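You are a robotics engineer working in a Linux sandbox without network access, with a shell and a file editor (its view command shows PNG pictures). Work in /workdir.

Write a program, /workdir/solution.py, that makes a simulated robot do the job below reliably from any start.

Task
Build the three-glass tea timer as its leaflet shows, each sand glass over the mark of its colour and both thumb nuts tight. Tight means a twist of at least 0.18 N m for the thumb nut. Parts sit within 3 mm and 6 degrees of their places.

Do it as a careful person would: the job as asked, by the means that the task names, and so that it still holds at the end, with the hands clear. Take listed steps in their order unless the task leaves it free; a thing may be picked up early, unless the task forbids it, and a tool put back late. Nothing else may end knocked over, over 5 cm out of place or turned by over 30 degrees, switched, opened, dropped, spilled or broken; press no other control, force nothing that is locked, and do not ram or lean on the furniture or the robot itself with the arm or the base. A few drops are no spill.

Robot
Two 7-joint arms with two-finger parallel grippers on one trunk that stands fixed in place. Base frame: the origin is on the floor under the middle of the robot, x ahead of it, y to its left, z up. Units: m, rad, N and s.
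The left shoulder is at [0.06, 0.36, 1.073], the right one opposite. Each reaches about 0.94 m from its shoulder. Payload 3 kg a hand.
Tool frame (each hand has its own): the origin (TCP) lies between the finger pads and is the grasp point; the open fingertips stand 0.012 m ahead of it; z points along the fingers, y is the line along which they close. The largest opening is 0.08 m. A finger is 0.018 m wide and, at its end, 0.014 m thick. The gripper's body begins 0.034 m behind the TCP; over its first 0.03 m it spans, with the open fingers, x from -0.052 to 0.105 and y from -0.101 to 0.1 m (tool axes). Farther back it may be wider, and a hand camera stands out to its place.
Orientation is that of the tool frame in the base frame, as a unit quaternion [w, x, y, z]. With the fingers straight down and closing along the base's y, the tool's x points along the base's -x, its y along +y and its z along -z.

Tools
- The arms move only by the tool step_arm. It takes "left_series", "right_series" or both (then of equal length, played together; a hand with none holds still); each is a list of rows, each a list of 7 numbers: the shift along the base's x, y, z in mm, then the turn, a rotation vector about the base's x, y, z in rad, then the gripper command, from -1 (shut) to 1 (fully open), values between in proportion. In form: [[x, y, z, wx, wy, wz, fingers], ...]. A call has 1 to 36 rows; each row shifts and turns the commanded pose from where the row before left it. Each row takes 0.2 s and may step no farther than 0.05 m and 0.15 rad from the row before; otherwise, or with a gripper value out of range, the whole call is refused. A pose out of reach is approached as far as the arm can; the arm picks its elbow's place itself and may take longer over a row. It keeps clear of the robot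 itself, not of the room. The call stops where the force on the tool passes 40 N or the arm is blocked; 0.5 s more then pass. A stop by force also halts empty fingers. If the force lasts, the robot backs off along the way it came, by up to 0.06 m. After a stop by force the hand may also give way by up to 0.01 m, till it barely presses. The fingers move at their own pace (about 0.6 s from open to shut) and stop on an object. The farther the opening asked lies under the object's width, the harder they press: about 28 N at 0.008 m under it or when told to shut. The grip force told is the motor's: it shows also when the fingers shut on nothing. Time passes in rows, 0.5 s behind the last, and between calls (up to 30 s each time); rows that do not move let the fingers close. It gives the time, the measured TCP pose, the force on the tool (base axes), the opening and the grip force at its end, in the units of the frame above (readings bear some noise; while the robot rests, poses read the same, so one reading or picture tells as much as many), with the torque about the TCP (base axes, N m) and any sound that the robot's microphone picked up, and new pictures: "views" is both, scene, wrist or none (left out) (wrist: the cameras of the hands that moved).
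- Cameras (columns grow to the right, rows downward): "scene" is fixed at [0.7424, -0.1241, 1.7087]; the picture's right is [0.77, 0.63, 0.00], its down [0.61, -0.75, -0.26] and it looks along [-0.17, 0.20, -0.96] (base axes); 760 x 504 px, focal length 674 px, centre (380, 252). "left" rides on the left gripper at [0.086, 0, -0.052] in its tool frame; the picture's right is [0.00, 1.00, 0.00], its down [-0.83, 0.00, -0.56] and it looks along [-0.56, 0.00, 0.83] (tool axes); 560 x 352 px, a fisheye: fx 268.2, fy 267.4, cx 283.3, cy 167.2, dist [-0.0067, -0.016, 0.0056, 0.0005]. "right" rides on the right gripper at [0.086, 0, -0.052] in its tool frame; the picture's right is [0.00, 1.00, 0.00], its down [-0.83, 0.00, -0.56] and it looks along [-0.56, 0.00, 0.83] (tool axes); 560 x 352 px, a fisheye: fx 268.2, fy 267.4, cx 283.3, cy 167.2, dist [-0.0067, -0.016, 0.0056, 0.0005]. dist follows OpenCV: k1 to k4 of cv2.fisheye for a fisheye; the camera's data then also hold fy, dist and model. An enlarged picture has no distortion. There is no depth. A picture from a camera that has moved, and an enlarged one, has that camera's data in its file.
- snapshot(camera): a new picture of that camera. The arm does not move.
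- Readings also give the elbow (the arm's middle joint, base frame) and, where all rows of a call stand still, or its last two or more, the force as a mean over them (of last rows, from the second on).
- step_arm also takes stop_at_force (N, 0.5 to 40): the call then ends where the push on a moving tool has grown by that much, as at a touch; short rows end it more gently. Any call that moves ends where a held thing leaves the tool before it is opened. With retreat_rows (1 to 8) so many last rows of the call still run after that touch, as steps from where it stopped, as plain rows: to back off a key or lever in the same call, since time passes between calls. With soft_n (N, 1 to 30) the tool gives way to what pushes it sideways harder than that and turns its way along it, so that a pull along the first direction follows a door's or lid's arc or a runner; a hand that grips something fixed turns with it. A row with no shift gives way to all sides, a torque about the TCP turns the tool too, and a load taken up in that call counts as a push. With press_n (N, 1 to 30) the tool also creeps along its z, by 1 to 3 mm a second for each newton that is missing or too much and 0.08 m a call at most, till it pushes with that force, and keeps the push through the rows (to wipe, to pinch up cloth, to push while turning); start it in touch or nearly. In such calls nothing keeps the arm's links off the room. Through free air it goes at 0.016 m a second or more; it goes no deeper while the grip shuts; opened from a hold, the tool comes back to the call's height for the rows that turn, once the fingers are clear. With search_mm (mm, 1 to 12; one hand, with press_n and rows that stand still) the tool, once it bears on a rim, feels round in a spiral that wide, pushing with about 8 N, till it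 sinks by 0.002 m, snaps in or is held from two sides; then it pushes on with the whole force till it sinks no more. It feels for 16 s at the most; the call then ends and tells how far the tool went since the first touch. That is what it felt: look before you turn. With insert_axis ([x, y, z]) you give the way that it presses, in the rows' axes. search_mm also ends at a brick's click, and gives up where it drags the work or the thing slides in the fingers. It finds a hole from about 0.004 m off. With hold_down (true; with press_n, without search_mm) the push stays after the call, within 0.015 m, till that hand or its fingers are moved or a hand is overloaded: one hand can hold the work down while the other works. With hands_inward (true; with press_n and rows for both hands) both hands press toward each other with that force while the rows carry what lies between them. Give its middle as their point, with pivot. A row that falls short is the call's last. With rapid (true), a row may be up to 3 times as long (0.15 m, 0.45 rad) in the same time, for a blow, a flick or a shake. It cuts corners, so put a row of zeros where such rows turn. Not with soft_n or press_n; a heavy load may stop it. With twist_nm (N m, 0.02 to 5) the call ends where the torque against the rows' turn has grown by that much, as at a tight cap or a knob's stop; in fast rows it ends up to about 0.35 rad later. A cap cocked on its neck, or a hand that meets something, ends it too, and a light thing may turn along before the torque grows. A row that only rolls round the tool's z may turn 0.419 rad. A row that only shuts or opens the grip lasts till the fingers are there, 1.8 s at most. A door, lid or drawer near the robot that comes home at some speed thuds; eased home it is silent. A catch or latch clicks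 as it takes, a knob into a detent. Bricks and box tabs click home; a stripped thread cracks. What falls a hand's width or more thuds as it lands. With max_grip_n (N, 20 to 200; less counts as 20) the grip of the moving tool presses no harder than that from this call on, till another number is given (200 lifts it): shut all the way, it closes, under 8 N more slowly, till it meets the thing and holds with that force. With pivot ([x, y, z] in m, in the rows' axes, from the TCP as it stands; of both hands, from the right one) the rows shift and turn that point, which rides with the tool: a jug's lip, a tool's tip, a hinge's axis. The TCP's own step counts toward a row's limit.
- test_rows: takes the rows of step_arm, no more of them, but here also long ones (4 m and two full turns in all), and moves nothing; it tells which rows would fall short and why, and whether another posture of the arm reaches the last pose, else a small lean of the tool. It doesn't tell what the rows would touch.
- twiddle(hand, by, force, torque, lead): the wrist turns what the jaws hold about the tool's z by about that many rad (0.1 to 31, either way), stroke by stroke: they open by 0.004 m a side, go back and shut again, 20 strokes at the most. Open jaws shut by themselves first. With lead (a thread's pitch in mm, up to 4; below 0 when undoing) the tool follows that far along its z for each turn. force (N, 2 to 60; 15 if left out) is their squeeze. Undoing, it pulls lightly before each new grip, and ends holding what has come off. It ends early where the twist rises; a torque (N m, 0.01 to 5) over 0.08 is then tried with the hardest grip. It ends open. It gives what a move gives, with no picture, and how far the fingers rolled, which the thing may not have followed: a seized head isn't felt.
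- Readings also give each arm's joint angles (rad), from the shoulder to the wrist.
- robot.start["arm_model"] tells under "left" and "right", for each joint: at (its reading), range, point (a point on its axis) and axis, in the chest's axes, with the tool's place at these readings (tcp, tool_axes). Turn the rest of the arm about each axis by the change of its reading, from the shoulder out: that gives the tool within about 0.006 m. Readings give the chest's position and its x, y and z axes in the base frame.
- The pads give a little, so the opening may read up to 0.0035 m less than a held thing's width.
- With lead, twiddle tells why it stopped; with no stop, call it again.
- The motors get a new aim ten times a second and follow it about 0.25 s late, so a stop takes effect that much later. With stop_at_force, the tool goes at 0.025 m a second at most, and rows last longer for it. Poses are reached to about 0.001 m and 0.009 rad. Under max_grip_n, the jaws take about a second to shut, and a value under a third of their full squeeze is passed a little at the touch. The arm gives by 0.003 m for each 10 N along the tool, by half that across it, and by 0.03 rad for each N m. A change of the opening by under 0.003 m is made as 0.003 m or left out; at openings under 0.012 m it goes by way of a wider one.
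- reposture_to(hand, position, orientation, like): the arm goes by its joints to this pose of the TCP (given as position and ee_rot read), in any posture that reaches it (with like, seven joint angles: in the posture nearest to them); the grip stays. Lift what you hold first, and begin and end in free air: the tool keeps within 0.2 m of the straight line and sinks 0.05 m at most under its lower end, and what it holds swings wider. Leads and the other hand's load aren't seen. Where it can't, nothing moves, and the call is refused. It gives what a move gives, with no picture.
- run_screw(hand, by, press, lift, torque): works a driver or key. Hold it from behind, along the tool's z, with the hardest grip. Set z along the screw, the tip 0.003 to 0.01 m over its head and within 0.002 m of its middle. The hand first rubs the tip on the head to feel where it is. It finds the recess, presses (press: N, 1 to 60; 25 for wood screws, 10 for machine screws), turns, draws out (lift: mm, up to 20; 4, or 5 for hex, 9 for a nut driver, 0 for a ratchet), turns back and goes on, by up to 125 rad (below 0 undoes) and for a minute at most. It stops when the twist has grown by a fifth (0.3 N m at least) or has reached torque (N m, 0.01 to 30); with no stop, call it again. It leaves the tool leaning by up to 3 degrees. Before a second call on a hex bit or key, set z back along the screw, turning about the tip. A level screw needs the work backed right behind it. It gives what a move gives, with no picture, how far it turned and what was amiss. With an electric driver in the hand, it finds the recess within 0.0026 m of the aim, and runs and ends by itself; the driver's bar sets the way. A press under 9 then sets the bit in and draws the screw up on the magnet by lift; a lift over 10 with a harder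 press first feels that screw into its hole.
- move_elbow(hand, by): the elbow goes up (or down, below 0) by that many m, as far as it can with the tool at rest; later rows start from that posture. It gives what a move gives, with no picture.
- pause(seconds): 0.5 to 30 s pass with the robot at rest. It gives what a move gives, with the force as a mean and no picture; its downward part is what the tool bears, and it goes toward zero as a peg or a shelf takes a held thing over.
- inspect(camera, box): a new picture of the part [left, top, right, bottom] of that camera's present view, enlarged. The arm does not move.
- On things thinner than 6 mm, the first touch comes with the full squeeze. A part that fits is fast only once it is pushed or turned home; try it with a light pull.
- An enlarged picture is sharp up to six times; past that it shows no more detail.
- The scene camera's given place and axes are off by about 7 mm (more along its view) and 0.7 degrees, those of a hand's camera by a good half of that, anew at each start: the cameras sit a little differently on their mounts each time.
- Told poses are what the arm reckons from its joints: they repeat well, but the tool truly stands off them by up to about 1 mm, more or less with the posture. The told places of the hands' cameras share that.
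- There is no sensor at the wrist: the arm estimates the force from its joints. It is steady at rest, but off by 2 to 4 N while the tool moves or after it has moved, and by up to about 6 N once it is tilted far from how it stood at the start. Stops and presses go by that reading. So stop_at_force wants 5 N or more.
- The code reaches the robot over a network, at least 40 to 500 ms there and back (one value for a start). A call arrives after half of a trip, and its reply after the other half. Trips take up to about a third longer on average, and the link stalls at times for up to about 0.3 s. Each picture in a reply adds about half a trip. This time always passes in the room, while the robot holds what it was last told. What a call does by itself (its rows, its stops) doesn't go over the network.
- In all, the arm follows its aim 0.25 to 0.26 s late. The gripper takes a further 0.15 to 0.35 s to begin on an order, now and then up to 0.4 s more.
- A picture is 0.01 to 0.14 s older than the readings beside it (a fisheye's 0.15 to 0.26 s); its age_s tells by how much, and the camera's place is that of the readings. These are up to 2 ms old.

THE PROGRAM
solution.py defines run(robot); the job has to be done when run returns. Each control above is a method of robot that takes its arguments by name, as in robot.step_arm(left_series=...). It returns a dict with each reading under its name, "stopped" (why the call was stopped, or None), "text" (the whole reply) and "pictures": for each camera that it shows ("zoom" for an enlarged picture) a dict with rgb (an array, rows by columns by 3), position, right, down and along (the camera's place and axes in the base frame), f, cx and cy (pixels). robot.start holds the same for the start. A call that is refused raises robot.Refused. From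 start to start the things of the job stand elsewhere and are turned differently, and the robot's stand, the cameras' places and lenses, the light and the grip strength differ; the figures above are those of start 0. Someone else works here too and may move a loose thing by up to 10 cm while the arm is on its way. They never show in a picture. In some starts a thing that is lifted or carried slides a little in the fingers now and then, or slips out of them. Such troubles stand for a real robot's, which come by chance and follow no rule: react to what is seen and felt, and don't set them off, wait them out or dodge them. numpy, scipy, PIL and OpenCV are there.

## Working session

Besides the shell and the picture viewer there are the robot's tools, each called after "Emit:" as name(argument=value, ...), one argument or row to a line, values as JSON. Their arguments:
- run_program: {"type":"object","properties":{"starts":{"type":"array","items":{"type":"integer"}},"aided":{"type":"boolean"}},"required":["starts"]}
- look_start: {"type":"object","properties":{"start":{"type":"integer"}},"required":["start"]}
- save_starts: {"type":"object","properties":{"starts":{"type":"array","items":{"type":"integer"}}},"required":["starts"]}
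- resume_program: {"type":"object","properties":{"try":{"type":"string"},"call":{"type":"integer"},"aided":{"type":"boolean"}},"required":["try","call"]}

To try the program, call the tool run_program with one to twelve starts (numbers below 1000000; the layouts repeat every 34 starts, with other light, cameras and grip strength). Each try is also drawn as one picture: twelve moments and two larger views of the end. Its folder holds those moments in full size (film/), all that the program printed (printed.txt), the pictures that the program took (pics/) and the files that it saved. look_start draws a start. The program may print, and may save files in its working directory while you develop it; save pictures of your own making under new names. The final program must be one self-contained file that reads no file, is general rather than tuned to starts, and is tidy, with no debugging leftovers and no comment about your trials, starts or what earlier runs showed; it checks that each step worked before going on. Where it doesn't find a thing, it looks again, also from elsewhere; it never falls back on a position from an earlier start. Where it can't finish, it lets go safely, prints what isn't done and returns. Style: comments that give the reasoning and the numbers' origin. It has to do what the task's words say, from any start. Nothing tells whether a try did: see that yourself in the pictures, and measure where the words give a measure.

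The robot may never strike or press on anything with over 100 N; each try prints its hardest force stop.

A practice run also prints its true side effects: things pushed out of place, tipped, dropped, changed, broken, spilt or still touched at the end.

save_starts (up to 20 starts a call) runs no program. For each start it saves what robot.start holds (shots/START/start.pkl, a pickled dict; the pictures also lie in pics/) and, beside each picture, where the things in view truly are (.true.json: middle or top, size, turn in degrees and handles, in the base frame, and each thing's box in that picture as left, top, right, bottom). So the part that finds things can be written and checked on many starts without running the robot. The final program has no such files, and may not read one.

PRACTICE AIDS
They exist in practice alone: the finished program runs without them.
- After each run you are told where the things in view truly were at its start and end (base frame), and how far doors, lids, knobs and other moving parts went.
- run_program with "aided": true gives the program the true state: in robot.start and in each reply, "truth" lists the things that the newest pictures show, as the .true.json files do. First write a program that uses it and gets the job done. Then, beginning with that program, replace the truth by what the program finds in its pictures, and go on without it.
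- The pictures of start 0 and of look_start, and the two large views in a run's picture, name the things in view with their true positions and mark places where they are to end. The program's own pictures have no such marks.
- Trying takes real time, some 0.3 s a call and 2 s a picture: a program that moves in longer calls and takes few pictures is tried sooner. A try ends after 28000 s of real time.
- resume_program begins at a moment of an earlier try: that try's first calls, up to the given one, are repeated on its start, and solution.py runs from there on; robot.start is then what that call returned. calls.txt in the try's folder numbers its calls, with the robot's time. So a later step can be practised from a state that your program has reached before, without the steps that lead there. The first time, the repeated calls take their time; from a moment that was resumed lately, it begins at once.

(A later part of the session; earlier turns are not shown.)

```bash
cd /workdir; cut -c1-190 runs/019_start0/log.txt | grep -v "^\[[0-9]* #[0-9]*\] \(settle\|find\|lower\)" | awk 'NR<200' 
```

```text
[0 #0] > take_stock 
[2 #2]    reposture right [0.5599, -0.22, 1.1503] [0.323, -0.134, -0.045, 2.019, -0.01, 1.251, 0.284] [0.0981, -0.3509, 1.3968]
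[18 #14]    reposture left [0.5595, 0.2198, 1.1502] [0.318, -0.136, -0.042, 2.023, -0.007, 1.248, 0.279] [0.0981, 0.3511, 1.397]
[60 #40] calibrate right 0.85 [-0.0062  0.0005 -0.0058 -0.0049 -0.0009 -0.0009] [0.6239 0.0187 0.7306] err [0.9 0.7 0.6] 0.4
[68 #42]    reposture right [0.5596, -0.2196, 1.1498] [0.241, -0.133, 0.03, 2.016, 0.003, 1.258, 0.269] [0.0982, -0.3482, 1.397]
[94 #59] calibrate left 0.90 [ 0.0047 -0.0009  0.0063  0.0006  0.0032  0.0002] [0.6223 0.018  0.73  ] err [-0.7 -0.  -0. ] 0.4
[94 #59] take_stock ([22.1, 21.9], []) cpu 22
[94 #59] base_move none 
[94 #59] > pick left pillar [0.767  0.1495 0.7873] lean 0 -> Seat(kind='pillar', x=0.064, colour='') tilt 0>0 yaw -15>-42 cost 0.2
[122 #62]    fit1 pick pillar 0.98 d [-0.2 -0.3  0.3] r [0. 0. 0.] err [-1.2  0.2  0.6]
[132 #70] pick (0.0144, 27.9) 
[132 #70] > fit_in 
[136 #73]    fit2 see_load pillar 0.96 d [-0.1  0.3  0.1] r [ 0.1 -0.1  0. ] err [-1.2 -0.4  0.4]
[136 #73]    fit3 see_timer base 0.75 d [-0.8  0.2 -0.3] r [ 0.  0. -0.] err [-0.6  0.2  0. ] 0.4
[153 #85]    fit4 see_timer base 0.83 d [0.1 0.1 0.2] r [0.  0.  0.2] err [-0.6  0.3  0.2] 0.6
[153 #85]    fit5 leave_seated pillar 0.97 d [-0.1 -0.3 -0.7] r [-0.2  0.1 -0. ] err [-0.5 -0.7 -0.5]
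[153 #85] > pick left pillar [0.834  0.1685 0.7873] lean 0 -> Seat(kind='pillar', x=-0.064, colour='') tilt 12>12 yaw -15>-26 cost 0.7
[158 #88]    fit6 pick pillar 0.98 d [ 0.1 -0.2  0.2] r [0. 0. 0.] err [-1.   0.3  0.5]
[168 #96] pick (0.0144, 28.3) 
[168 #96] > fit_in 
[173 #99]    fit7 see_load pillar 0.96 d [ 0.   0.1 -0.5] r [ 0.   0.1 -0. ] err [-0.6 -0.4  0.8]
[173 #99]    fit8 see_timer base 0.71 d [ 0.4 -0.4 -0. ] r [0.  0.  0.1] err [-0.2 -0.1  0.2] 0.7
[186 #107]    stop left [0.6194, 0.0817, 0.8305] [-0.5, 0.1, 2.2] stopped in row 21 (left hand): the force on the tool changed by as muc
[187 #109]    stop left [0.6192, 0.082, 0.8302] [0.1, -0.4, 1.7] stopped in row 1 (left hand): the force on the tool changed by as much
[192 #113]    fit9 see_timer base 0.83 d [-0.3  0.2  0. ] r [0.  0.  0.2] err [-0.4  0.1  0.2] -0.1
[192 #113]    fit10 leave_seated pillar 0.96 d [-0.3  0.2 -0.1] r [0.2 0.3 0. ] err [-0.8 -0.   0.1]
[196 #116]    fit11 see_timer base 0.88 d [-0.1  0.6  0. ] r [ 0.  0. -0.] err [-0.5  0.7  0.2] -0.2
[196 #116] read_marks ('green', 'yellow', 'red') 
[196 #116] > pick left green glass [ 0.4602 -0.0395  0.7878] lean 0 -> Seat(kind='glass', x=-0.032, colour='green') tilt 0>0 yaw -30>-56 cost 0.2
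[199 #119]    fit12 pick green glass 0.66 d [-0.8  0.2  0.4] r [0. 0. 0.] err [-0.6 -0.3  1.2]
[210 #127] pick (0.0234, 28.3) 
[210 #127] > fit_in 
[214 #130]    fit13 see_load green glass 0.60 d [-0.   0.3  1.1] r [ 0.1 -0.1  0. ] err [-1.  -0.3  1.2]
[214 #130]    fit14 see_timer base 0.73 d [-0.  -0.5 -0.1] r [0.  0.  0.1] err [-0.5  0.2  0.1] -0.1
[230 #142]    fit15 see_timer base 0.83 d [-0.3  0.8  0. ] r [0.  0.  0.3] err [-0.8 -0.   0.2] 0.3
[230 #142]    fit16 leave_seated green glass 0.67 d [-0.3  0.2  0.9] r [-0.5 -0.1 -0. ] err [-0.6 -0.5  1.5]
[230 #142] > pick left yellow glass [ 0.3288 -0.0387  0.7878] lean 0 -> Seat(kind='glass', x=0.0, colour='yellow') tilt 0>0 yaw -15>-71 cost 0.2
[236 #145]    fit17 pick yellow glass 0.76 d [-1.4  0.5  0.4] r [0. 0. 0.] err [-0.5 -0.2  1.2]
[246 #153] pick (0.023, 27.9) 
[246 #153] > fit_in 
[251 #156]    fit18 see_load yellow glass 0.78 d [ 0.1 -0.2 -3.4] r [-0.1 -0.4 -0. ] err [-0.1 -0.2  0.3]
[251 #156]    fit19 see_timer base 0.74 d [-0.  -0.2 -0.1] r [ 0.  0. -0.] err [-0.8 -0.2  0.1] 0.2
[262 #161]    stop left [0.6229, 0.0192, 0.8346] [0.3, 0.3, 1.7] stopped in row 1 (left hand): the force on the tool changed by as much
[268 #167]    fit20 see_timer base 0.80 d [-0.1  0.4  0.4] r [0.  0.  0.1] err [-0.9  0.2  0.5] 0.3
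[268 #167]    fit21 leave_seated yellow glass 0.65 d [-0.9 -0.2  1. ] r [-0.2  1.  -0. ] err [-1.   0.1  2. ]
[268 #167] > pick left red glass [ 0.3943 -0.039   0.7878] lean 0 -> Seat(kind='glass', x=0.032, colour='red') tilt 0>0 yaw -45>-71 cost 0.2
[273 #170]    fit22 pick red glass 0.80 d [-0.8  0.2  0.4] r [0. 0. 0.] err [-0.6  0.1  1.2]
[283 #178] pick (0.023, 28.0) 
[283 #178] > fit_in 
[287 #181]    fit23 see_load red glass 0.75 d [-0.4 -0.2 -4.9] r [-0.2  0.   0. ] err [-0.6  0.2  1.4]
[287 #181]    fit24 see_timer base 0.75 d [ 0.2  0.2 -0.2] r [ 0.   0.  -0.2] err [-0.7  0.4  0.2] 0.1
[300 #189]    stop left [0.6255, -0.0125, 0.8365] [-0.8, -0.5, 2.5] stopped in row 1 (left hand): the force on the tool changed by as much
[302 #191]    stop left [0.6256, -0.0126, 0.8364] [-0.6, -0.8, 2.9] stopped in row 2 (left hand): the force on the tool changed by as much
[307 #195]    fit25 see_timer base 0.75 d [-0.2 -0.4  0.1] r [0.  0.  0.2] err [-0.9 -0.   0.3] 0.2
[307 #195]    fit26 leave_seated red glass 0.67 d [-0.1  0.3  0.6] r [-0.   0.1 -0. ] err [-0.6 -0.6  1.4]
[307 #195] > pick left bar [0.4407 0.0782 0.7513] lean 0 -> Seat(kind='bar', x=0.0, colour='') tilt 0>0 yaw -8>-86 cost 0.3
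[312 #198]    fit27 pick bar 0.86 d [-0.2 -0.1  0. ] r [0. 0. 0.] err [-0.5  0.1  0.3] 0.3
[325 #206] pick (0.0392, 27.7) 
[325 #206] > fit_in 
[330 #209]    fit28 see_load bar 0.52 d [1.4 0.2 0.2] r [0.  0.3 0.1] err [ 0.  -1.4 -0.1] 0.4
[330 #209]    fit29 see_timer base 0.73 d [ 0.4  0.2 -0.2] r [0.  0.  0.2] err [-0.5  0.2  0.1] 0.4
[344 #219]    fit30 see_timer base 0.63 d [-0.3  0.1  0.1] r [ 0.   0.  -0.2] err [-0.8  0.3  0.2] 0.2
[344 #219]    fit31 leave_seated bar 0.61 d [0. 0. 0.] r [ 0.2 -0.1  0. ] err [-0.8 -0.7  0.2] 0.2
[344 #219] > pick left nut [0.5876 0.2109 0.7383] lean 0 -> Seat(kind='nut', x=0.064, colour='') tilt 0>0 yaw 75>54 cost 0.3
[352 #222]    fit32 pick nut 0.88 d [-0.7  0.5  0.2] r [0. 0. 0.] err [-0.1  0.4  0.5]
[363 #230] pick (0.0263, 28.4) 
[363 #230] > fit_in 
[368 #233]    fit33 see_load nut 0.92 d [ 0.8 -0.   0.2] r [-0.   0.5  0. ] err [-0.7 -0.4  0.4]
[368 #233]    fit34 see_timer base 0.76 d [-0.4 -0.5  0.3] r [ 0.  0. -0.] err [-1.2 -0.2  0.5] 0.2
[376 #240]    stop left [0.627, -0.0457, 0.8689] [-1.1, 1.1, 3.0] stopped in row 6 (left hand): the force on the tool changed by as much
[379 #242]    stop left [0.6276, -0.0459, 0.8692] [-1.1, 0.3, 1.7] stopped in row 4 (left hand): the force on the tool changed by as much
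[390 #247]    fit35 start_nut base 0.85 d [5.  2.9 3.2] r [ 1.1 -2.   0.5] err [-1.3  0.1  0.6] 0.7 tilt 2
[392 #248] start_nut (True, [0.6289, -0.0456, 0.8692]) 
[392 #248] > tighten Seat(kind='nut', x=0.064, colour='')
[407 #256] regrip ([0.6273, -0.0454, 0.8688], 0.0259, 28.4, 270) 
[414 #261] turned_along 0.7 of 270 z 0.8677 turned 270 hand -216 rel -28.0 nz 0.8600 byaw -87.0 M 0.01 F 4.2 
[423 #268] regrip ([0.6269, -0.0458, 0.8673], 0.0263, 27.7, 539) 
[429 #273] turned_along -0.4 of 270 z 0.8669 turned 539 hand -216 rel 61.0 nz 0.8600 byaw -86.0 M -0.21 F 1.8 
[436 #277] regrip ([0.6271, -0.0453, 0.8673], 0.0259, 28.1, 810) 
[443 #282] turned_along -0.4 of 270 z 0.8666 turned 810 hand -216 rel 152.0 nz 0.8590 byaw -86.0 M -0.12 F 3.6 
[451 #287] regrip ([0.6273, -0.0455, 0.8661], 0.0263, 28.5, 1080) 
[457 #292] turned_along -0.3 of 270 z 0.8652 turned 1080 hand -216 rel -119.0 nz 0.8580 byaw -86.0 M 0.08 F 1.6 
[466 #299] regrip ([0.6281, -0.0453, 0.8661], 0.0259, 28.0, 1350) 
[472 #304] turned_along -0.4 of 270 z 0.8651 turned 1350 hand -215 rel -29.0 nz 0.8580 byaw -85.0 M 0.18 F 4.7 
[482 #311] regrip ([0.6281, -0.0457, 0.8639], 0.0263, 28.4, 1621) 
[487 #316] turned_along -0.3 of 180 z 0.8634 turned 1621 hand -125 rel 151.0 nz 0.8570 byaw -85.0 M 0.03 F 1.8 
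[496 #323] regrip ([0.6275, -0.0449, 0.8649], 0.0259, 27.9, 1801) 
[500 #328] turned_along 0.5 of 120 z 0.8648 turned 1801 hand -65 rel 31.0 nz 0.8570 byaw -85.0 M -0.08 F 4.0 
[505 #333] turned_along -0.5 of 80 z 0.8647 turned 1920 hand -145 rel -49.0 nz 0.8570 byaw -85.0 M -0.02 F 4.0 
[510 #338] turned_along -0.4 of 53 z 0.8645 turned 2001 hand -198 rel -103.0 nz 0.8560 byaw -85.0 M 0.16 F 4.4 
[520 #345] regrip ([0.6276, -0.0456, 0.8632], 0.0263, 27.6, 2054) 
[524 #350] turned_along -0.2 of 40 z 0.8631 turned 2054 hand 14 rel -143.0 nz 0.8560 byaw -84.0 M -0.05 F 1.9 
[528 #355] turned_along -0.4 of 40 z 0.863 turned 2094 hand -26 rel 177.0 nz 0.8560 byaw -84.0 M -0.01 F 2.4 
[532 #360] turned_along -0.0 of 40 z 0.8626 turned 2135 hand -66 rel 137.0 nz 0.8560 byaw -84.0 M 0.06 F 1.4 
[537 #365] turned_along 7.7 of 40 z 0.8622 turned 2175 hand -106 rel 110.0 nz 0.8560 byaw -92.0 M -0.04 F 1.7 
[540 #368] turned_along 6.1 of 8 z 0.8622 turned 2207 hand -98 rel 109.0 nz 0.8560 byaw -90.0 M -0.11 F 2.7 
[548 #375] regrip ([0.6281, -0.0467, 0.8673], 0.0259, 28.1, 2207) 
[556 #382] press_on_nut 22.7 of 23 z 0.864 
[559 #385] turned_along 8.4 of 25 z 0.8643 turned 2207 hand 29 rel 100.0 nz 0.8560 byaw -98.0 M 0.0 F 22.1 
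[564 #389] turned_along 1.0 of 8 z 0.8643 turned 2207 hand 38 rel 101.0 nz 0.8560 byaw -91.0 M -0.02 F 1.7 
[564 #389] pull_tight 0.309 
[568 #391] > pick left nut [ 0.5227 -0.0597  0.7383] lean 0 -> Seat(kind='nut', x=-0.064, colour='') tilt 0>0 yaw 0>64 cost 0.2
[572 #394]    fit36 pick nut 0.88 d [-0.5 -0.6 -0. ] r [0. 0. 0.] err [-0.9 -0.3  0.3]
[582 #402] pick (0.0256, 28.2) 
[582 #402] > fit_in 
[587 #405]    fit37 see_load nut 0.93 d [ 0.4  0.  -1.1] r [0.  0.5 0. ] err [-0.8  1.1  0.6]
[587 #405]    fit38 see_timer base 0.76 d [-1.1 -0.6  0.1] r [0.  0.  0.5] err [-0.8 -0.7  0.4] 0.7
[595 #412]    stop left [0.6299, 0.0812, 0.8702] [-0.1, -0.3, 1.2] stopped in row 6 (left hand): the force on the tool changed by as much
[598 #414]    stop left [0.6296, 0.081, 0.8702] [-0.5, -0.4, 1.3] stopped in row 5 (left hand): the force on the tool changed by as much
[609 #419]    fit39 start_nut base 0.76 d [-4.  -3.5  3.2] r [-1.8  1.7 -0.2] err [-0.3 -0.6  0.5] 0.4 tilt 2
[611 #420] start_nut (True, [0.6301, 0.0813, 0.8701]) 
[611 #420] > tighten Seat(kind='nut', x=-0.064, colour='')
[625 #427] regrip ([0.6294, 0.0818, 0.8688], 0.0263, 28.4, 270) 
[631 #432] turned_along 1.3 of 270 z 0.8679 turned 270 hand -206 rel -169.0 nz 0.8600 byaw -92.0 M 0.16 F 4.9 
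[641 #439] regrip ([0.6302, 0.0822, 0.8677], 0.0259, 27.2, 539) 
[647 #444] turned_along 0.1 of 270 z 0.8672 turned 539 hand -206 rel -79.0 nz 0.8600 byaw -92.0 M 0.19 F 4.2 
[657 #451] regrip ([0.63, 0.0819, 0.8668], 0.0263, 28.2, 809) 
[663 #456] turned_along -0.3 of 270 z 0.8662 turned 809 hand -206 rel 12.0 nz 0.8590 byaw -92.0 M 0.01 F 1.4 
[673 #463] regrip ([0.6297, 0.0822, 0.8666], 0.0259, 28.4, 1079) 
[679 #468] turned_along 0.2 of 270 z 0.8658 turned 1079 hand -206 rel 102.0 nz 0.8580 byaw -92.0 M -0.17 F 4.8 
[689 #475] regrip ([0.6307, 0.0828, 0.8655], 0.0263, 27.7, 1349) 
[695 #480] turned_along 0.2 of 270 z 0.8647 turned 1349 hand -206 rel -169.0 nz 0.8570 byaw -92.0 M -0.08 F 2.4 
[704 #487] regrip ([0.6303, 0.0823, 0.8648], 0.0259, 27.7, 1619) 
[710 #492] turned_along 0.5 of 180 z 0.8645 turned 1619 hand -116 rel 11.0 nz 0.8570 byaw -92.0 M -0.09 F 1.7 
[719 #499] regrip ([0.6305, 0.0828, 0.8643], 0.0259, 28.4, 1799) 
[723 #504]    fit40 turned_along base 0.63 d [-0.   0.5 -0.1] r [0.  0.  1.2] err [-1.3 -0.3  0.2] -0.0
[723 #504]    fit41 turned_along base 0.63 d [11.  -0.9 -0.1] r [ 0.   0.  11.2] err [-1.3 -0.3  0.2] -0.0
[723 #504]    fit42 turned_along base 0.20 d [-6.   2.2 -0. ] r [ 0.   0.  -4.3] err [-28.9   6.    0.2] -25.5
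[723 #504]    fit43 turned_along base 0.19 d [-1.4 -0.6  0.1] r [ 0.   0.  -0.4] err [-34.3   8.4   0.4] -31.6
[723 #504]    fit44 turned_along base 0.15 d [-1.2 -0.3 -0. ] r [0.  0.  0.2] err [-43.   15.5   0.3] -41.0
[723 #504]    fit45 turned_along base 0.11 d [-3.   1.9  0.1] r [ 0.   0.  -2.5] err [-52.3  25.8   0.4] -53.7
[723 #504]    fit46 turned_along base 0.10 d [-1. -1.  0.] r [0.  0.  0.8] err [-56.3  32.3   0.3] -60.4
[723 #504]    fit47 turned_along base 0.13 d [-0.8 -2.1 -0. ] r [0.  0.  2.1] err [-60.5  41.5   0.3] -69.1
[723 #504]    fit48 turned_along base 0.13 d [-0.9  0.2 -0. ] r [ 0.   0.  -1.5] err [-63.1  54.7   0.3] -82.7
[723 #504]    fit49 turned_along base 0.11 d [0.  1.3 0.1] r [ 0.   0.  -3.3] err [-62.6  66.9   0.4] 85.4
[723 #504]    fit50 turned_along base 0.12 d [-0.4  1.4 -0.3] r [ 0.   0.  -2.1] err [-61.7  78.1   0. ] 76.7
[723 #504]    fit51 turned_along base 0.14 d [-2.8 -3.   0. ] r [0. 0. 3.] err [-60.8  84.4   0.3] 71.8
[723 #504]    fit52 turned_along base 0.09 d [-1.6  0.  -0. ] r [0.  0.  0.2] err [-54.4  97.3   0.3] 59.0
[723 #504]    fit53 turned_along base 0.12 d [2.1 2.2 0. ] r [ 0.   0.  -1.3] err [-44.  108.4   0.3] 47.5
[723 #504] turned_along -1.2 of 120 z 0.8641 turned 1799 hand -56 rel -110.0 nz 0.8570 byaw -91.0 M -0.09 F 1.0 cpu 6
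[734 #509] turned_along 0.3 of 80 z 0.864 turned 1920 hand -136 rel 170.0 nz 0.8570 byaw -91.0 M -0.05 F 1.2 
[738 #514] turned_along -0.1 of 53 z 0.8636 turned 2000 hand -190 rel 118.0 nz 0.8560 byaw -92.0 M -0.15 F 1.5 
[748 #521] regrip ([0.6301, 0.0825, 0.8636], 0.0259, 28.2, 2053) 
[752 #526] turned_along -0.0 of 40 z 0.8634 turned 2053 hand 24 rel 77.0 nz 0.8560 byaw -91.0 M -0.15 F 1.3 
[756 #531] turned_along -0.1 of 40 z 0.8633 turned 2093 hand -16 rel 38.0 nz 0.8560 byaw -92.0 M -0.03 F 1.4 
[761 #536] turned_along -0.1 of 40 z 0.8631 turned 2133 hand -56 rel -3.0 nz 0.8560 byaw -91.0 M 0.01 F 2.0 
[765 #541]    fit54 turned_along base 0.63 d [-8.5  0.  -0.3] r [ 0.   0.  -7.5] err [-0.3 -0.1 -0. ] 0.4
[765 #541]    fit55 turned_along base 0.62 d [ 2.6 -1.1 -0.3] r [0.  0.  2.4] err [-0.3 -0.1 -0. ] 0.4
[765 #541]    fit56 turned_along base 0.62 d [13.3 -4.2 -0.3] r [ 0.   0.  12.4] err [-0.3 -0.1 -0. ] 0.4
[765 #541]    fit57 turned_along base 0.28 d [ 7.3 -5.6  0. ] r [0.  0.  7.6] err [-16.3   3.5   0.3] -14.4
[765 #541]    fit58 turned_along base 0.18 d [ 0.7 -2.4  0. ] r [0. 0. 1.] err [-32.   13.2   0.3] -31.0
[765 #541] turned_along 7.5 of 40 z 0.8629 turned 2174 hand -96 rel -33.0 nz 0.8560 byaw -99.0 M 0.07 F 2.6 
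[770 #544]    fit59 turned_along base 0.64 d [-1.2  0.7 -0.2] r [ 0.   0.  -1.2] err [-0.1 -0.1  0. ] -0.2
[770 #544]    fit60 turned_along base 0.63 d [ 9.9 -0.5 -0.2] r [0.  0.  8.8] err [-0.1 -0.1  0.1] -0.2
[770 #544] turned_along 1.2 of 8 z 0.8627 turned 2206 hand -88 rel -32.0 nz 0.8560 byaw -92.0 M 0.03 F 2.2 
[779 #551] regrip ([0.6303, 0.0827, 0.8666], 0.0259, 28.4, 2206) 
[784 #556] press_on_nut 22.8 of 23 z 0.8641 
[788 #559] turned_along 0.2 of 25 z 0.864 turned 2206 hand 39 rel -43.0 nz 0.8560 byaw -93.0 M 0.1 F 24.1 
[791 #562] turned_along -0.0 of 25 z 0.8639 turned 2206 hand 14 rel -43.0 nz 0.8560 byaw -93.0 M 0.15 F 17.6 
[795 #565] turned_along 7.8 of 25 z 0.862 turned 2206 hand -11 rel -44.0 nz 0.8560 byaw -101.0 M 0.07 F 17.4 
[800 #569]    fit61 turned_along base 0.53 d [-4.   4.1  0.6] r [ 0.   0.  -2.7] err [ 1.7 -0.9 -1.1] -0.9 tilt 2
[800 #569]    fit62 turned_along base 0.52 d [7.1 2.7 0.6] r [0.  0.  7.3] err [ 1.7 -0.8 -1.1] -0.9 tilt 2
[800 #569] turned_along 2.7 of 8 z 0.8645 turned 2206 hand -3 rel -45.0 nz 0.8590 byaw -94.0 M -0.28 F 2.0 
[800 #569] pull_tight 0.310 
[805 #571] > finish 
[809 #573]    reposture left [0.5601, 0.2203, 1.1494] [0.407, -0.131, -0.127, 2.014, -0.017, 1.258, 0.29] [0.1009, 0.354, 1.397]
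[811 #574] PRINT The timer is built; its nuts bore 0.31 and 0.31 N m.
```

View /workdir/runs/019_start0/film.png

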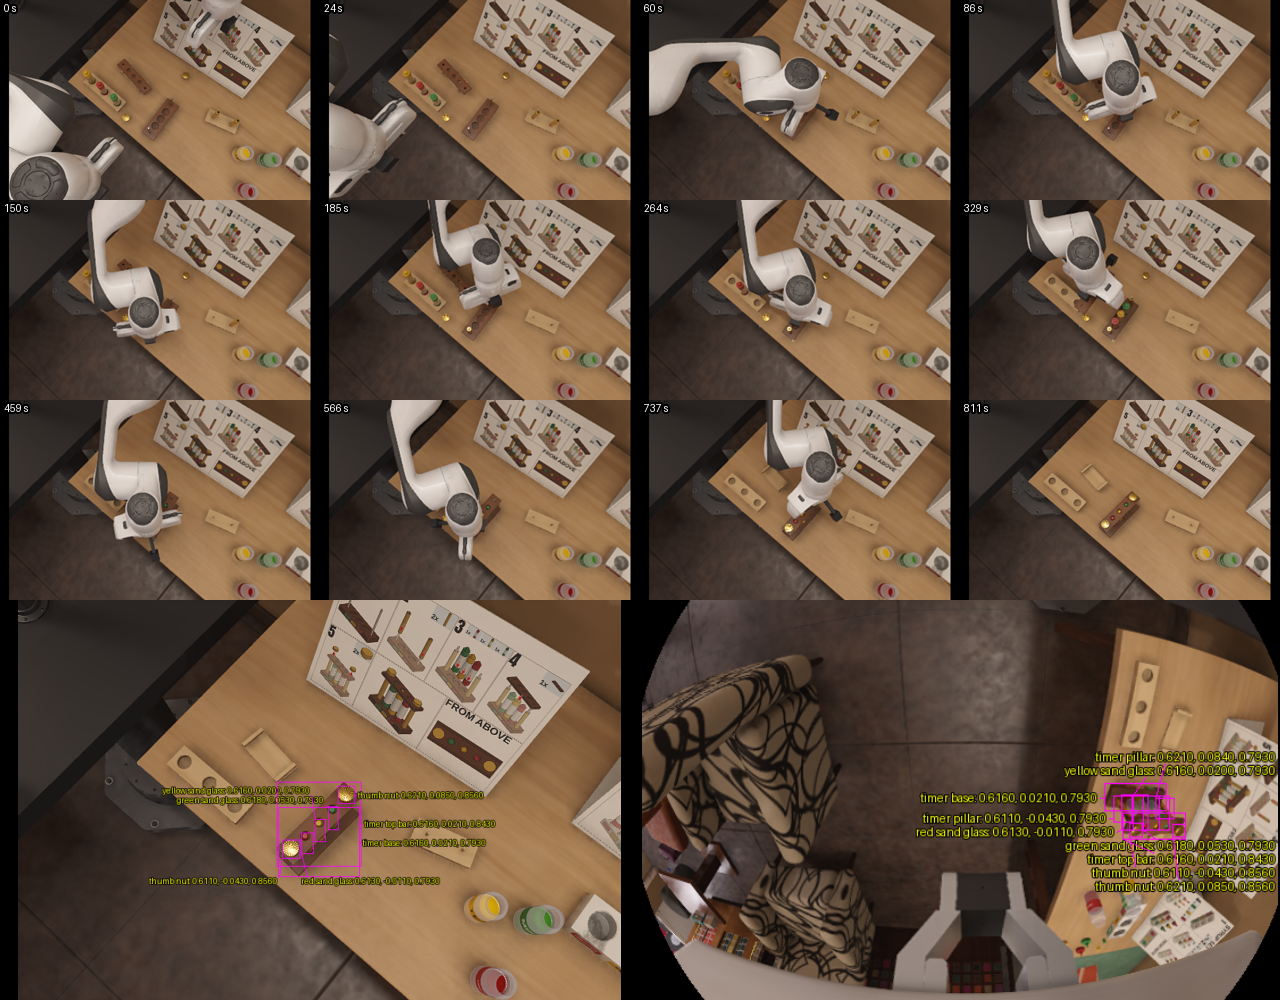

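```bash
cd /workdir; f(){ cut -c1-200 runs/$1/log.txt | grep -v "^\[[0-9]* #[0-9]*\] \(settle\|find\|lower\)" | grep -v "fit[0-9]* turned_along"; }; f 019_start27 | awk -F'[][ ]' '$2>190 && $2<420' | grep -v "see_timer\|leave_seated"; echo ....; f 019_start27 | awk -F'[][ ]' '$2>860' | grep -v regrip
```

```text
[195 #92]    fit6 pick pillar 0.97 d [-2.4 -0.5 -0.3] r [0. 0. 0.] err [-1.7  0.1 -0.2]
[208 #100]    stop right [0.7759, -0.0859, 0.8668] [-1.1, 0.0, -0.3] stopped in row 7 (right hand): the held thing left the tool; the comma
[208 #100] PRINT Looking again: the pillar is not in the fingers.
[208 #100] > take_stock 
[216 #103]    reposture right [0.56, -0.2203, 1.1505] [0.284, -0.133, -0.01, 2.016, -0.003, 1.255, 0.276] [0.0989, -0.3498, 1.3968]
[235 #114]    reposture right [0.5594, -0.22, 1.1498] [0.314, -0.134, -0.037, 2.021, -0.007, 1.25, 0.276] [0.0979, -0.3511, 1.397]
[254 #125] take_stock ([25.8, 27.8], [('pillar', array([ 0.779, -0.087,  0.787]), 0, False, 'err [0.9 0.3 0.1]')]) cpu 19
[254 #125] > examine ('pillar', array([ 0.7789, -0.0867,  0.7871]), 0)
[277 #127]    reposture left [0.5601, 0.2201, 1.1505] [0.236, -0.134, 0.035, 2.019, 0.007, 1.25, 0.269] [0.098, 0.3481, 1.397]
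[301 #138]    rest7 pillar [ 0.7789 -0.0867  0.7871] lean 0 -> (array([ 0.7775, -0.0869,  0.7858]), 'lean 0', 'err [-0.5  0.1 -1.2]') cpu 3
[301 #138] base_move none 
[301 #138] > pick right pillar [ 0.7775 -0.0869  0.7858] lean 0 -> Seat(kind='pillar', x=0.064, colour='') tilt 0>0 yaw 14>38 cost 0.2
[312 #141]    fit8 pick pillar 0.97 d [-0.2  0.   0.1] r [0. 0. 0.] err [-0.7  0.2 -1.1]
[325 #149] pick (0.0141, 36.5) 
[325 #149] > fit_in 
[330 #152]    fit9 see_load pillar 0.97 d [-0.1  0.2  0.4] r [0.1 0.2 0. ] err [-1.1  0.3 -1. ]
[355 #167] read_marks ('green', 'yellow', 'red') 
[355 #167] > pick right green glass [ 0.4461 -0.0762  0.7876] lean 0 -> Seat(kind='glass', x=-0.032, colour='green') tilt 0>0 yaw 45>83 cost 0.2
[360 #170]    fit14 pick green glass 0.66 d [-0.2 -0.2  0.1] r [0. 0. 0.] err [-1.1 -0.4  0.7]
[373 #178] pick (0.0229, 36.1) 
[373 #178] > fit_in 
[377 #181]    fit15 see_load green glass 0.88 d [-0.   0.3 -0.4] r [ 0.2 -0.  -0. ] err [-0.2  0.1 -0.3]
[390 #187]    stop right [0.5178, 0.0936, 0.8312] [-1.1, -1.3, -0.2] stopped in row 1 (right hand): the force on the tool changed by as muc
[393 #189]    stop right [0.5181, 0.0936, 0.8312] [-1.1, -0.4, 0.3] stopped in row 2 (right hand): the force on the tool changed by as muc
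[398 #193] > pick right yellow glass [ 0.3114 -0.0865  0.7876] lean 0 -> Seat(kind='glass', x=0.0, colour='yellow') tilt 0>0 yaw 30>98 cost 0.2
[404 #196]    fit19 pick yellow glass 0.75 d [ 3.  -2.2  0.2] r [0. 0. 0.] err [-1.6  0.3  0.7]
[417 #204] pick (0.0231, 35.6) 
[417 #204] > fit_in 
....
[863 #468] > pick right nut [ 0.5927 -0.0797  0.7381] lean 0 -> Seat(kind='nut', x=0.064, colour='') tilt 0>0 yaw -15>218 cost 0.2
[871 #471]    fit66 pick nut 0.96 d [ 1.1  0.5 -0.2] r [0. 0. 0.] err [-1.2  0.8 -0.2]
[884 #479] pick (0.0262, 36.0) 
[884 #479] > fit_in 
[895 #483]    fit67 see_load nut 0.78 d [ 0.5 -0.   1.4] r [-0.  0.  0.] err [-0.   0.7  0.9]
[895 #483]    fit68 see_timer base 0.70 d [-1.3 -0.4 -0.7] r [0.  0.  0.3] err [-1.3 -0.  -0.6] -0.0
[905 #490]    stop right [0.5195, 0.0029, 0.8692] [-0.2, 0.5, 0.1] stopped in row 4 (right hand): the force on the tool changed by as muc
[908 #492]    stop right [0.5196, 0.0028, 0.8691] [0.6, 0.9, -1.4] stopped in row 5 (right hand): the force on the tool changed by as muc
[920 #497]    fit69 start_nut base 0.68 d [5.8 2.4 3. ] r [ 0.5 -2.3 -0.3] err [-0.1  1.  -0.7] -0.3 tilt 2
[923 #498] start_nut (True, [0.5183, 0.0027, 0.8692]) 
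[923 #498] > tighten Seat(kind='nut', x=0.064, colour='')
[948 #511] turned_along 0.5 of 270 z 0.8676 turned 270 hand -52 rel -9.0 nz 0.8600 byaw -85.0 M 0.09 F 1.7 cpu 13
[982 #523] turned_along -0.4 of 270 z 0.8688 turned 539 hand -52 rel 79.0 nz 0.8600 byaw -84.0 M 0.1 F 3.4 cpu 13
[1014 #535] turned_along -0.2 of 270 z 0.8671 turned 810 hand -52 rel 170.0 nz 0.8590 byaw -84.0 M -0.02 F 2.6 cpu 13
[1044 #545] turned_along -0.2 of 270 z 0.8669 turned 1080 hand -52 rel -101.0 nz 0.8580 byaw -84.0 M -0.16 F 2.6 cpu 13
[1075 #557] turned_along -0.2 of 270 z 0.8655 turned 1350 hand -52 rel -10.0 nz 0.8570 byaw -84.0 M 0.02 F 1.0 cpu 13
[1105 #569] turned_along 0.1 of 180 z 0.8645 turned 1620 hand 38 rel 169.0 nz 0.8570 byaw -83.0 M 0.05 F -2.0 
[1122 #581] turned_along 0.9 of 120 z 0.864 turned 1800 hand 98 rel 50.0 nz 0.8570 byaw -84.0 M 0.09 F -0.3 
[1128 #586] turned_along 0.4 of 80 z 0.8639 turned 1919 hand 18 rel -30.0 nz 0.8560 byaw -85.0 M 0.09 F -1.7 
[1135 #591] turned_along 0.2 of 54 z 0.8636 turned 1999 hand -35 rel -83.0 nz 0.8560 byaw -85.0 M 0.11 F -0.2 cpu 3
[1154 #603] turned_along -0.2 of 40 z 0.8639 turned 2053 hand 179 rel -123.0 nz 0.8560 byaw -85.0 M 0.07 F -1.5 
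[1160 #608] turned_along 0.3 of 40 z 0.8638 turned 2093 hand 139 rel -163.0 nz 0.8560 byaw -85.0 M 0.09 F -0.9 
[1166 #613] turned_along 0.3 of 40 z 0.8637 turned 2133 hand 99 rel 157.0 nz 0.8560 byaw -85.0 M 0.05 F -0.3 
[1172 #618] turned_along 0.3 of 40 z 0.8637 turned 2172 hand 59 rel 118.0 nz 0.8560 byaw -85.0 M 0.07 F 1.7 
[1178 #623] turned_along 36.9 of 40 z 0.8638 turned 2212 hand 19 rel 117.0 nz 0.8560 byaw -122.0 M -0.02 F 2.0 
[1184 #626] turned_along 9.5 of 37 z 0.8638 turned 2215 hand 55 rel 118.0 nz 0.8560 byaw -95.0 M 0.05 F 1.5 
[1204 #638] press_on_nut 22.9 of 23 z 0.8639 
[1208 #641] turned_along -0.2 of 25 z 0.8639 turned 2215 hand 194 rel 114.0 nz 0.8560 byaw -95.0 M 0.22 F 17.6 
[1212 #644] turned_along -0.0 of 25 z 0.8637 turned 2215 hand 169 rel 113.0 nz 0.8560 byaw -95.0 M 0.18 F 19.4 
[1217 #647] turned_along 0.1 of 25 z 0.8636 turned 2215 hand 144 rel 112.0 nz 0.8560 byaw -95.0 M 0.15 F 20.4 
[1222 #650] turned_along -0.2 of 25 z 0.8638 turned 2215 hand 119 rel 111.0 nz 0.8560 byaw -95.0 M 0.11 F 21.3 
[1224 #651] pull_tight 0.000 
[1241 #663] press_on_nut 23.4 of 23 z 0.8639 
[1244 #666] turned_along 0.6 of 25 z 0.8638 turned 2215 hand 194 rel 111.0 nz 0.8560 byaw -96.0 M 0.34 F 17.9 
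[1249 #669] turned_along -0.1 of 25 z 0.8637 turned 2215 hand 169 rel 110.0 nz 0.8560 byaw -96.0 M -0.05 F 19.2 
[1254 #672] turned_along 3.6 of 25 z 0.8638 turned 2215 hand 144 rel 109.0 nz 0.8560 byaw -99.0 M 0.22 F 19.7 
[1258 #673] pull_tight 0.318 
[1262 #675] > finish 
[1268 #677]    reposture right [0.56, -0.2197, 1.1492] [0.271, -0.131, 0.003, 2.018, 0.0, 1.255, 0.279] [0.099, -0.349, 1.397]
[1271 #678] PRINT Not done, or not shown to be: tighten a nut.
```

```bash
cd /workdir; f(){ cut -c1-200 runs/$1/log.txt | grep -v "^\[[0-9]* #[0-9]*\] \(settle\|find\|lower\)" | grep -v "fit[0-9]* turned_along"; }; f 019_start15 | grep "take_stock\|base_move"; f 019_start15 | awk -F'[][ ]' '$2>740'; echo; f 019_start3 | tail -12; f 019_start1 | grep "> pick\|base_move\|take_stock" | head -14
```

```text
[0 #0] > take_stock 
[120 #59] take_stock ([16.2, 13.5], []) cpu 23
[120 #59] base_move left base [0.7793 0.1611 0.7289] lean 0 -> (array([0.608 , 0.096 , 0.7289]), 0) tilt 0>0 yaw -88>0 cost 0.1 cpu 82
[1242 #661] > take_stock 
[1294 #686] take_stock ([16.2, 13.5], []) cpu 28
[742 #371] regrip ([0.6135, 0.1611, 0.8639], 0.0258, 21.2, 2052) 
[747 #376] turned_along 0.3 of 40 z 0.8637 turned 2052 hand 183 rel 32.0 nz 0.8560 byaw 82.0 M -0.19 F -0.1 
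[754 #381] turned_along 0.5 of 40 z 0.8637 turned 2092 hand 143 rel -8.0 nz 0.8560 byaw 82.0 M -0.17 F 0.9 
[760 #386] turned_along 0.1 of 40 z 0.8635 turned 2131 hand 103 rel -47.0 nz 0.8560 byaw 81.0 M 0.03 F 0.2 
[767 #391] turned_along 5.9 of 40 z 0.8637 turned 2171 hand 63 rel -81.0 nz 0.8560 byaw 75.0 M -0.12 F 2.2 
[773 #396] turned_along 32.2 of 40 z 0.8635 turned 2205 hand 23 rel -86.0 nz 0.8560 byaw 43.0 M -0.12 F 3.8 
[780 #399] turned_along 9.9 of 32 z 0.8635 turned 2213 hand 55 rel -80.0 nz 0.8560 byaw 65.0 M -0.17 F 2.3 
[792 #406] regrip ([0.6144, 0.1621, 0.8661], 0.0262, 21.1, 2213) 
[803 #413] press_on_nut 26.4 of 23 z 0.8636 
[807 #416] turned_along 0.4 of 25 z 0.8636 turned 2213 hand 198 rel -85.0 nz 0.8560 byaw 65.0 M 0.1 F 25.7 
[812 #419] turned_along 3.6 of 25 z 0.8597 turned 2213 hand 173 rel -89.0 nz 0.8560 byaw 62.0 M 0.08 F 18.5 
[816 #420] pull_tight 0.000 
[826 #427] regrip ([0.6128, 0.163, 0.8663], 0.026, 21.0, 2213) 
[834 #432] press_on_nut 22.2 of 23 z 0.8637 
[838 #435] turned_along 2.7 of 25 z 0.8636 turned 2213 hand 198 rel -90.0 nz 0.8560 byaw 59.0 M -0.06 F 21.0 
[844 #438] turned_along 0.6 of 25 z 0.8632 turned 2213 hand 173 rel -90.0 nz 0.8560 byaw 58.0 M -0.01 F 20.6 
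[849 #441] turned_along 6.3 of 25 z 0.8633 turned 2213 hand 148 rel -91.0 nz 0.8560 byaw 52.0 M -0.1 F 17.2 
[855 #445] turned_along 0.9 of 10 z 0.8638 turned 2213 hand 158 rel -91.0 nz 0.8560 byaw 61.0 M -0.07 F 0.3 
[855 #445] pull_tight 0.302 
[860 #447] > pick right nut [ 0.5806 -0.0452  0.7369] lean 0 -> Seat(kind='nut', x=-0.064, colour='') tilt 0>0 yaw -30>220 cost 3.2
[869 #450]    fit42 pick nut 0.91 d [ 1.5 -1.4 -0.2] r [0. 0. 0.] err [ 1.1 -0.7 -1.3]
[884 #458] pick (0.0262, 21.1) 
[884 #458] > fit_in 
[896 #462]    fit43 see_load nut 0.76 d [ 0.3 -0.   0.1] r [-0.1  0.2  0. ] err [ 0.  -1.9 -0.2]
[896 #462]    fit44 see_timer base 0.77 d [ 0.3 -0.7 -0.4] r [ 0.  0. -0.] err [ 0.6 -1.1 -1.5] -0.7
[907 #469]    stop right [0.5501, 0.0502, 0.869] [-1.7, 0.4, 0.9] stopped in row 5 (right hand): the force on the tool changed by as muc
[910 #471]    stop right [0.5502, 0.0501, 0.869] [-0.9, 0.8, 0.2] stopped in row 5 (right hand): the force on the tool changed by as muc
[923 #476]    fit45 start_nut base 0.84 d [-5.3 -0.1  3.4] r [ 0.1  2.4 -0. ] err [ 1.6 -0.5 -1.2] -0.7 tilt 2
[927 #477] start_nut (True, [0.5503, 0.0491, 0.8695]) 
[927 #477] > tighten Seat(kind='nut', x=-0.064, colour='')
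[944 #485] regrip ([0.5504, 0.0503, 0.8683], 0.0264, 20.9, 270) 
[952 #490] turned_along -0.1 of 270 z 0.8668 turned 270 hand -50 rel 8.0 nz 0.8600 byaw 61.0 M -0.01 F 0.0 
[965 #497] regrip ([0.5496, 0.0502, 0.8668], 0.0262, 20.9, 540) 
[973 #502] turned_along -0.0 of 270 z 0.8654 turned 540 hand -50 rel 99.0 nz 0.8600 byaw 61.0 M -0.13 F 0.5 
[986 #509] regrip ([0.5501, 0.0508, 0.8666], 0.0262, 21.0, 810) 
[994 #514] turned_along 0.2 of 270 z 0.8648 turned 810 hand -50 rel -172.0 nz 0.8590 byaw 61.0 M -0.08 F -0.3 
[1007 #521] regrip ([0.55, 0.051, 0.8663], 0.0262, 21.0, 1080) 
[1016 #526] turned_along -0.3 of 270 z 0.8648 turned 1080 hand -50 rel -82.0 nz 0.8590 byaw 61.0 M -0.09 F 1.3 
[1030 #533] regrip ([0.5497, 0.0507, 0.8653], 0.0264, 21.1, 1350) 
[1038 #538] turned_along -0.7 of 270 z 0.8634 turned 1350 hand -50 rel 7.0 nz 0.8590 byaw 61.0 M -0.17 F -0.4 
[1052 #545] regrip ([0.55, 0.0498, 0.8638], 0.0262, 20.7, 1621) 
[1060 #550] turned_along 0.2 of 180 z 0.8632 turned 1621 hand 40 rel -172.0 nz 0.8580 byaw 61.0 M 0.01 F 0.8 
[1072 #557] regrip ([0.5504, 0.0503, 0.8638], 0.0262, 21.1, 1800) 
[1079 #562] turned_along 0.4 of 120 z 0.8632 turned 1800 hand 100 rel 69.0 nz 0.8570 byaw 61.0 M -0.09 F 0.4 cpu 6
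[1092 #567] turned_along -0.7 of 80 z 0.8631 turned 1920 hand 20 rel -12.0 nz 0.8580 byaw 62.0 M -0.01 F -0.1 
[1099 #572] turned_along -1.0 of 53 z 0.8636 turned 2001 hand -33 rel -65.0 nz 0.8580 byaw 62.0 M -0.21 F -0.5 
[1113 #579] regrip ([0.5506, 0.0486, 0.8626], 0.0262, 20.8, 2055) 
[1118 #584] turned_along 0.6 of 40 z 0.8621 turned 2055 hand 180 rel -105.0 nz 0.8560 byaw 62.0 M -0.16 F 0.4 
[1125 #589] turned_along -0.0 of 40 z 0.8618 turned 2094 hand 140 rel -145.0 nz 0.8560 byaw 62.0 M -0.16 F 0.2 
[1131 #594] turned_along -0.2 of 40 z 0.8616 turned 2134 hand 100 rel 175.0 nz 0.8560 byaw 62.0 M -0.06 F 0.4 
[1138 #599] turned_along 2.6 of 40 z 0.8617 turned 2174 hand 60 rel 154.0 nz 0.8570 byaw 60.0 M -0.07 F 1.3 
[1146 #604] turned_along 17.0 of 40 z 0.8629 turned 2212 hand 20 rel 151.0 nz 0.8590 byaw 42.0 M -0.01 F -0.8 
[1153 #607] turned_along 1.2 of 17 z 0.8625 turned 2235 hand 37 rel 151.0 nz 0.8580 byaw 58.0 M -0.02 F 0.4 
[1166 #614] regrip ([0.5526, 0.0485, 0.8663], 0.0262, 21.4, 2235) 
[1186 #627] regrip ([0.5528, 0.0482, 0.8673], 0.0262, 21.1, 2235) 
[1196 #633] press_on_nut 0.0 of 23 z 0.8606 
[1198 #634] pull_tight 0.000 
[1208 #641] regrip ([0.5524, 0.0481, 0.866], 0.0262, 20.9, 2235) 
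[1225 #652] regrip ([0.5523, 0.0488, 0.8689], 0.0261, 21.2, 2235) 
[1233 #657] press_on_nut 21.8 of 23 z 0.864 
[1236 #658]    stop right [0.5557, 0.0485, 0.8601] [-1.7, 0.1, 1.7] stopped in row 7 (right hand): the force on the tool passed its limit 
[1242 #661] PRINT Looking again: the timer is not where it was.
[1242 #661] > take_stock 
[1251 #664]    reposture right [0.5601, -0.2203, 1.15] [0.173, -0.133, 0.094, 2.016, 0.012, 1.257, 0.264] [0.0979, -0.3451, 1.3968]
[1273 #675]    reposture right [0.5602, -0.2203, 1.1504] [0.302, -0.133, -0.026, 2.016, -0.007, 1.255, 0.278] [0.0991, -0.35, 1.3971]
[1294 #686] take_stock ([16.2, 13.5], []) cpu 28
[1294 #686] > tighten Seat(kind='nut', x=-0.064, colour='')
[1324 #687] PRINT solution.py", line 1582, in use
TimeoutError: dev cap

[170 #95] PRINT me.process_time(); r = f(self, *a, **k); log(name, show(self, r, *a), f'cpu {time.process_time() - t0:.0f}' if time.process_time() - t0 > 3 else ''); return r
                                  ~^^^^^^^^^^^^^^^
  File "solution.py", line 2123, in g
    log('>', name, show(self, *a)); return f(self, *a, **k)
                                           ~^^^^^^^^^^^^^^^
  File "solution.py", line 1642, in take_stock
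    base = survey.find_base(self.bench)
  File "solution.py", line 1122, in find_base
    timer, share = self.find(model, bench.base.yaw + np.arange(-90, 90, 6), (), **options)
                                    ^^^^^^^^^^^^^^
AttributeError: 'NoneType' object has no attribute 'yaw'

[0 #0] > take_stock 
[91 #59] take_stock ([19.8, 22.7], []) cpu 24
[91 #59] base_move left base [0.7792 0.166  0.7298] lean 0 -> (array([0.608 , 0.132 , 0.7298]), 0) tilt 0>0 yaw -91>-0 cost 0.1 cpu 5
[91 #59] > pick left base [0.7792 0.166  0.7298] lean 0 -> (array([0.608 , 0.132 , 0.7298]), 0) tilt 0>0 yaw -91>-0 cost 0.1
[142 #76] > pick left pillar [0.7321 0.0352 0.7868] lean 0 -> Seat(kind='pillar', x=-0.064, colour='') tilt 0>0 yaw -30>-30 cost 0.2
[178 #103] > pick left pillar [0.8011 0.0304 0.7868] lean 0 -> Seat(kind='pillar', x=0.064, colour='') tilt 12>12 yaw -30>-17 cost 0.7
[229 #135] > pick left red glass [ 0.4304 -0.0164  0.7873] lean 0 -> Seat(kind='glass', x=-0.032, colour='red') tilt 0>0 yaw -45>-61 cost 0.2
[266 #163] > pick left yellow glass [ 0.3642 -0.0123  0.7873] lean 0 -> Seat(kind='glass', x=0.0, colour='yellow') tilt 0>0 yaw -45>-76 cost 0.2
[304 #191] > pick left green glass [ 0.4988 -0.0202  0.7873] lean 0 -> Seat(kind='glass', x=0.032, colour='green') tilt 0>0 yaw -45>-76 cost 0.2
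[341 #219] > pick left bar [0.441  0.1696 0.7508] lean 0 -> Seat(kind='bar', x=0.0, colour='') tilt 0>0 yaw 20>-91 cost 0.3
[379 #243] > pick right nut [ 0.5781 -0.0144  0.7378] lean 0 -> Seat(kind='nut', x=-0.064, colour='') tilt 0>0 yaw 45>218 cost 0.4
[636 #445] > take_stock 
[673 #470] take_stock ([19.8, 22.7], []) cpu 22
[673 #470] > take_stock 
```

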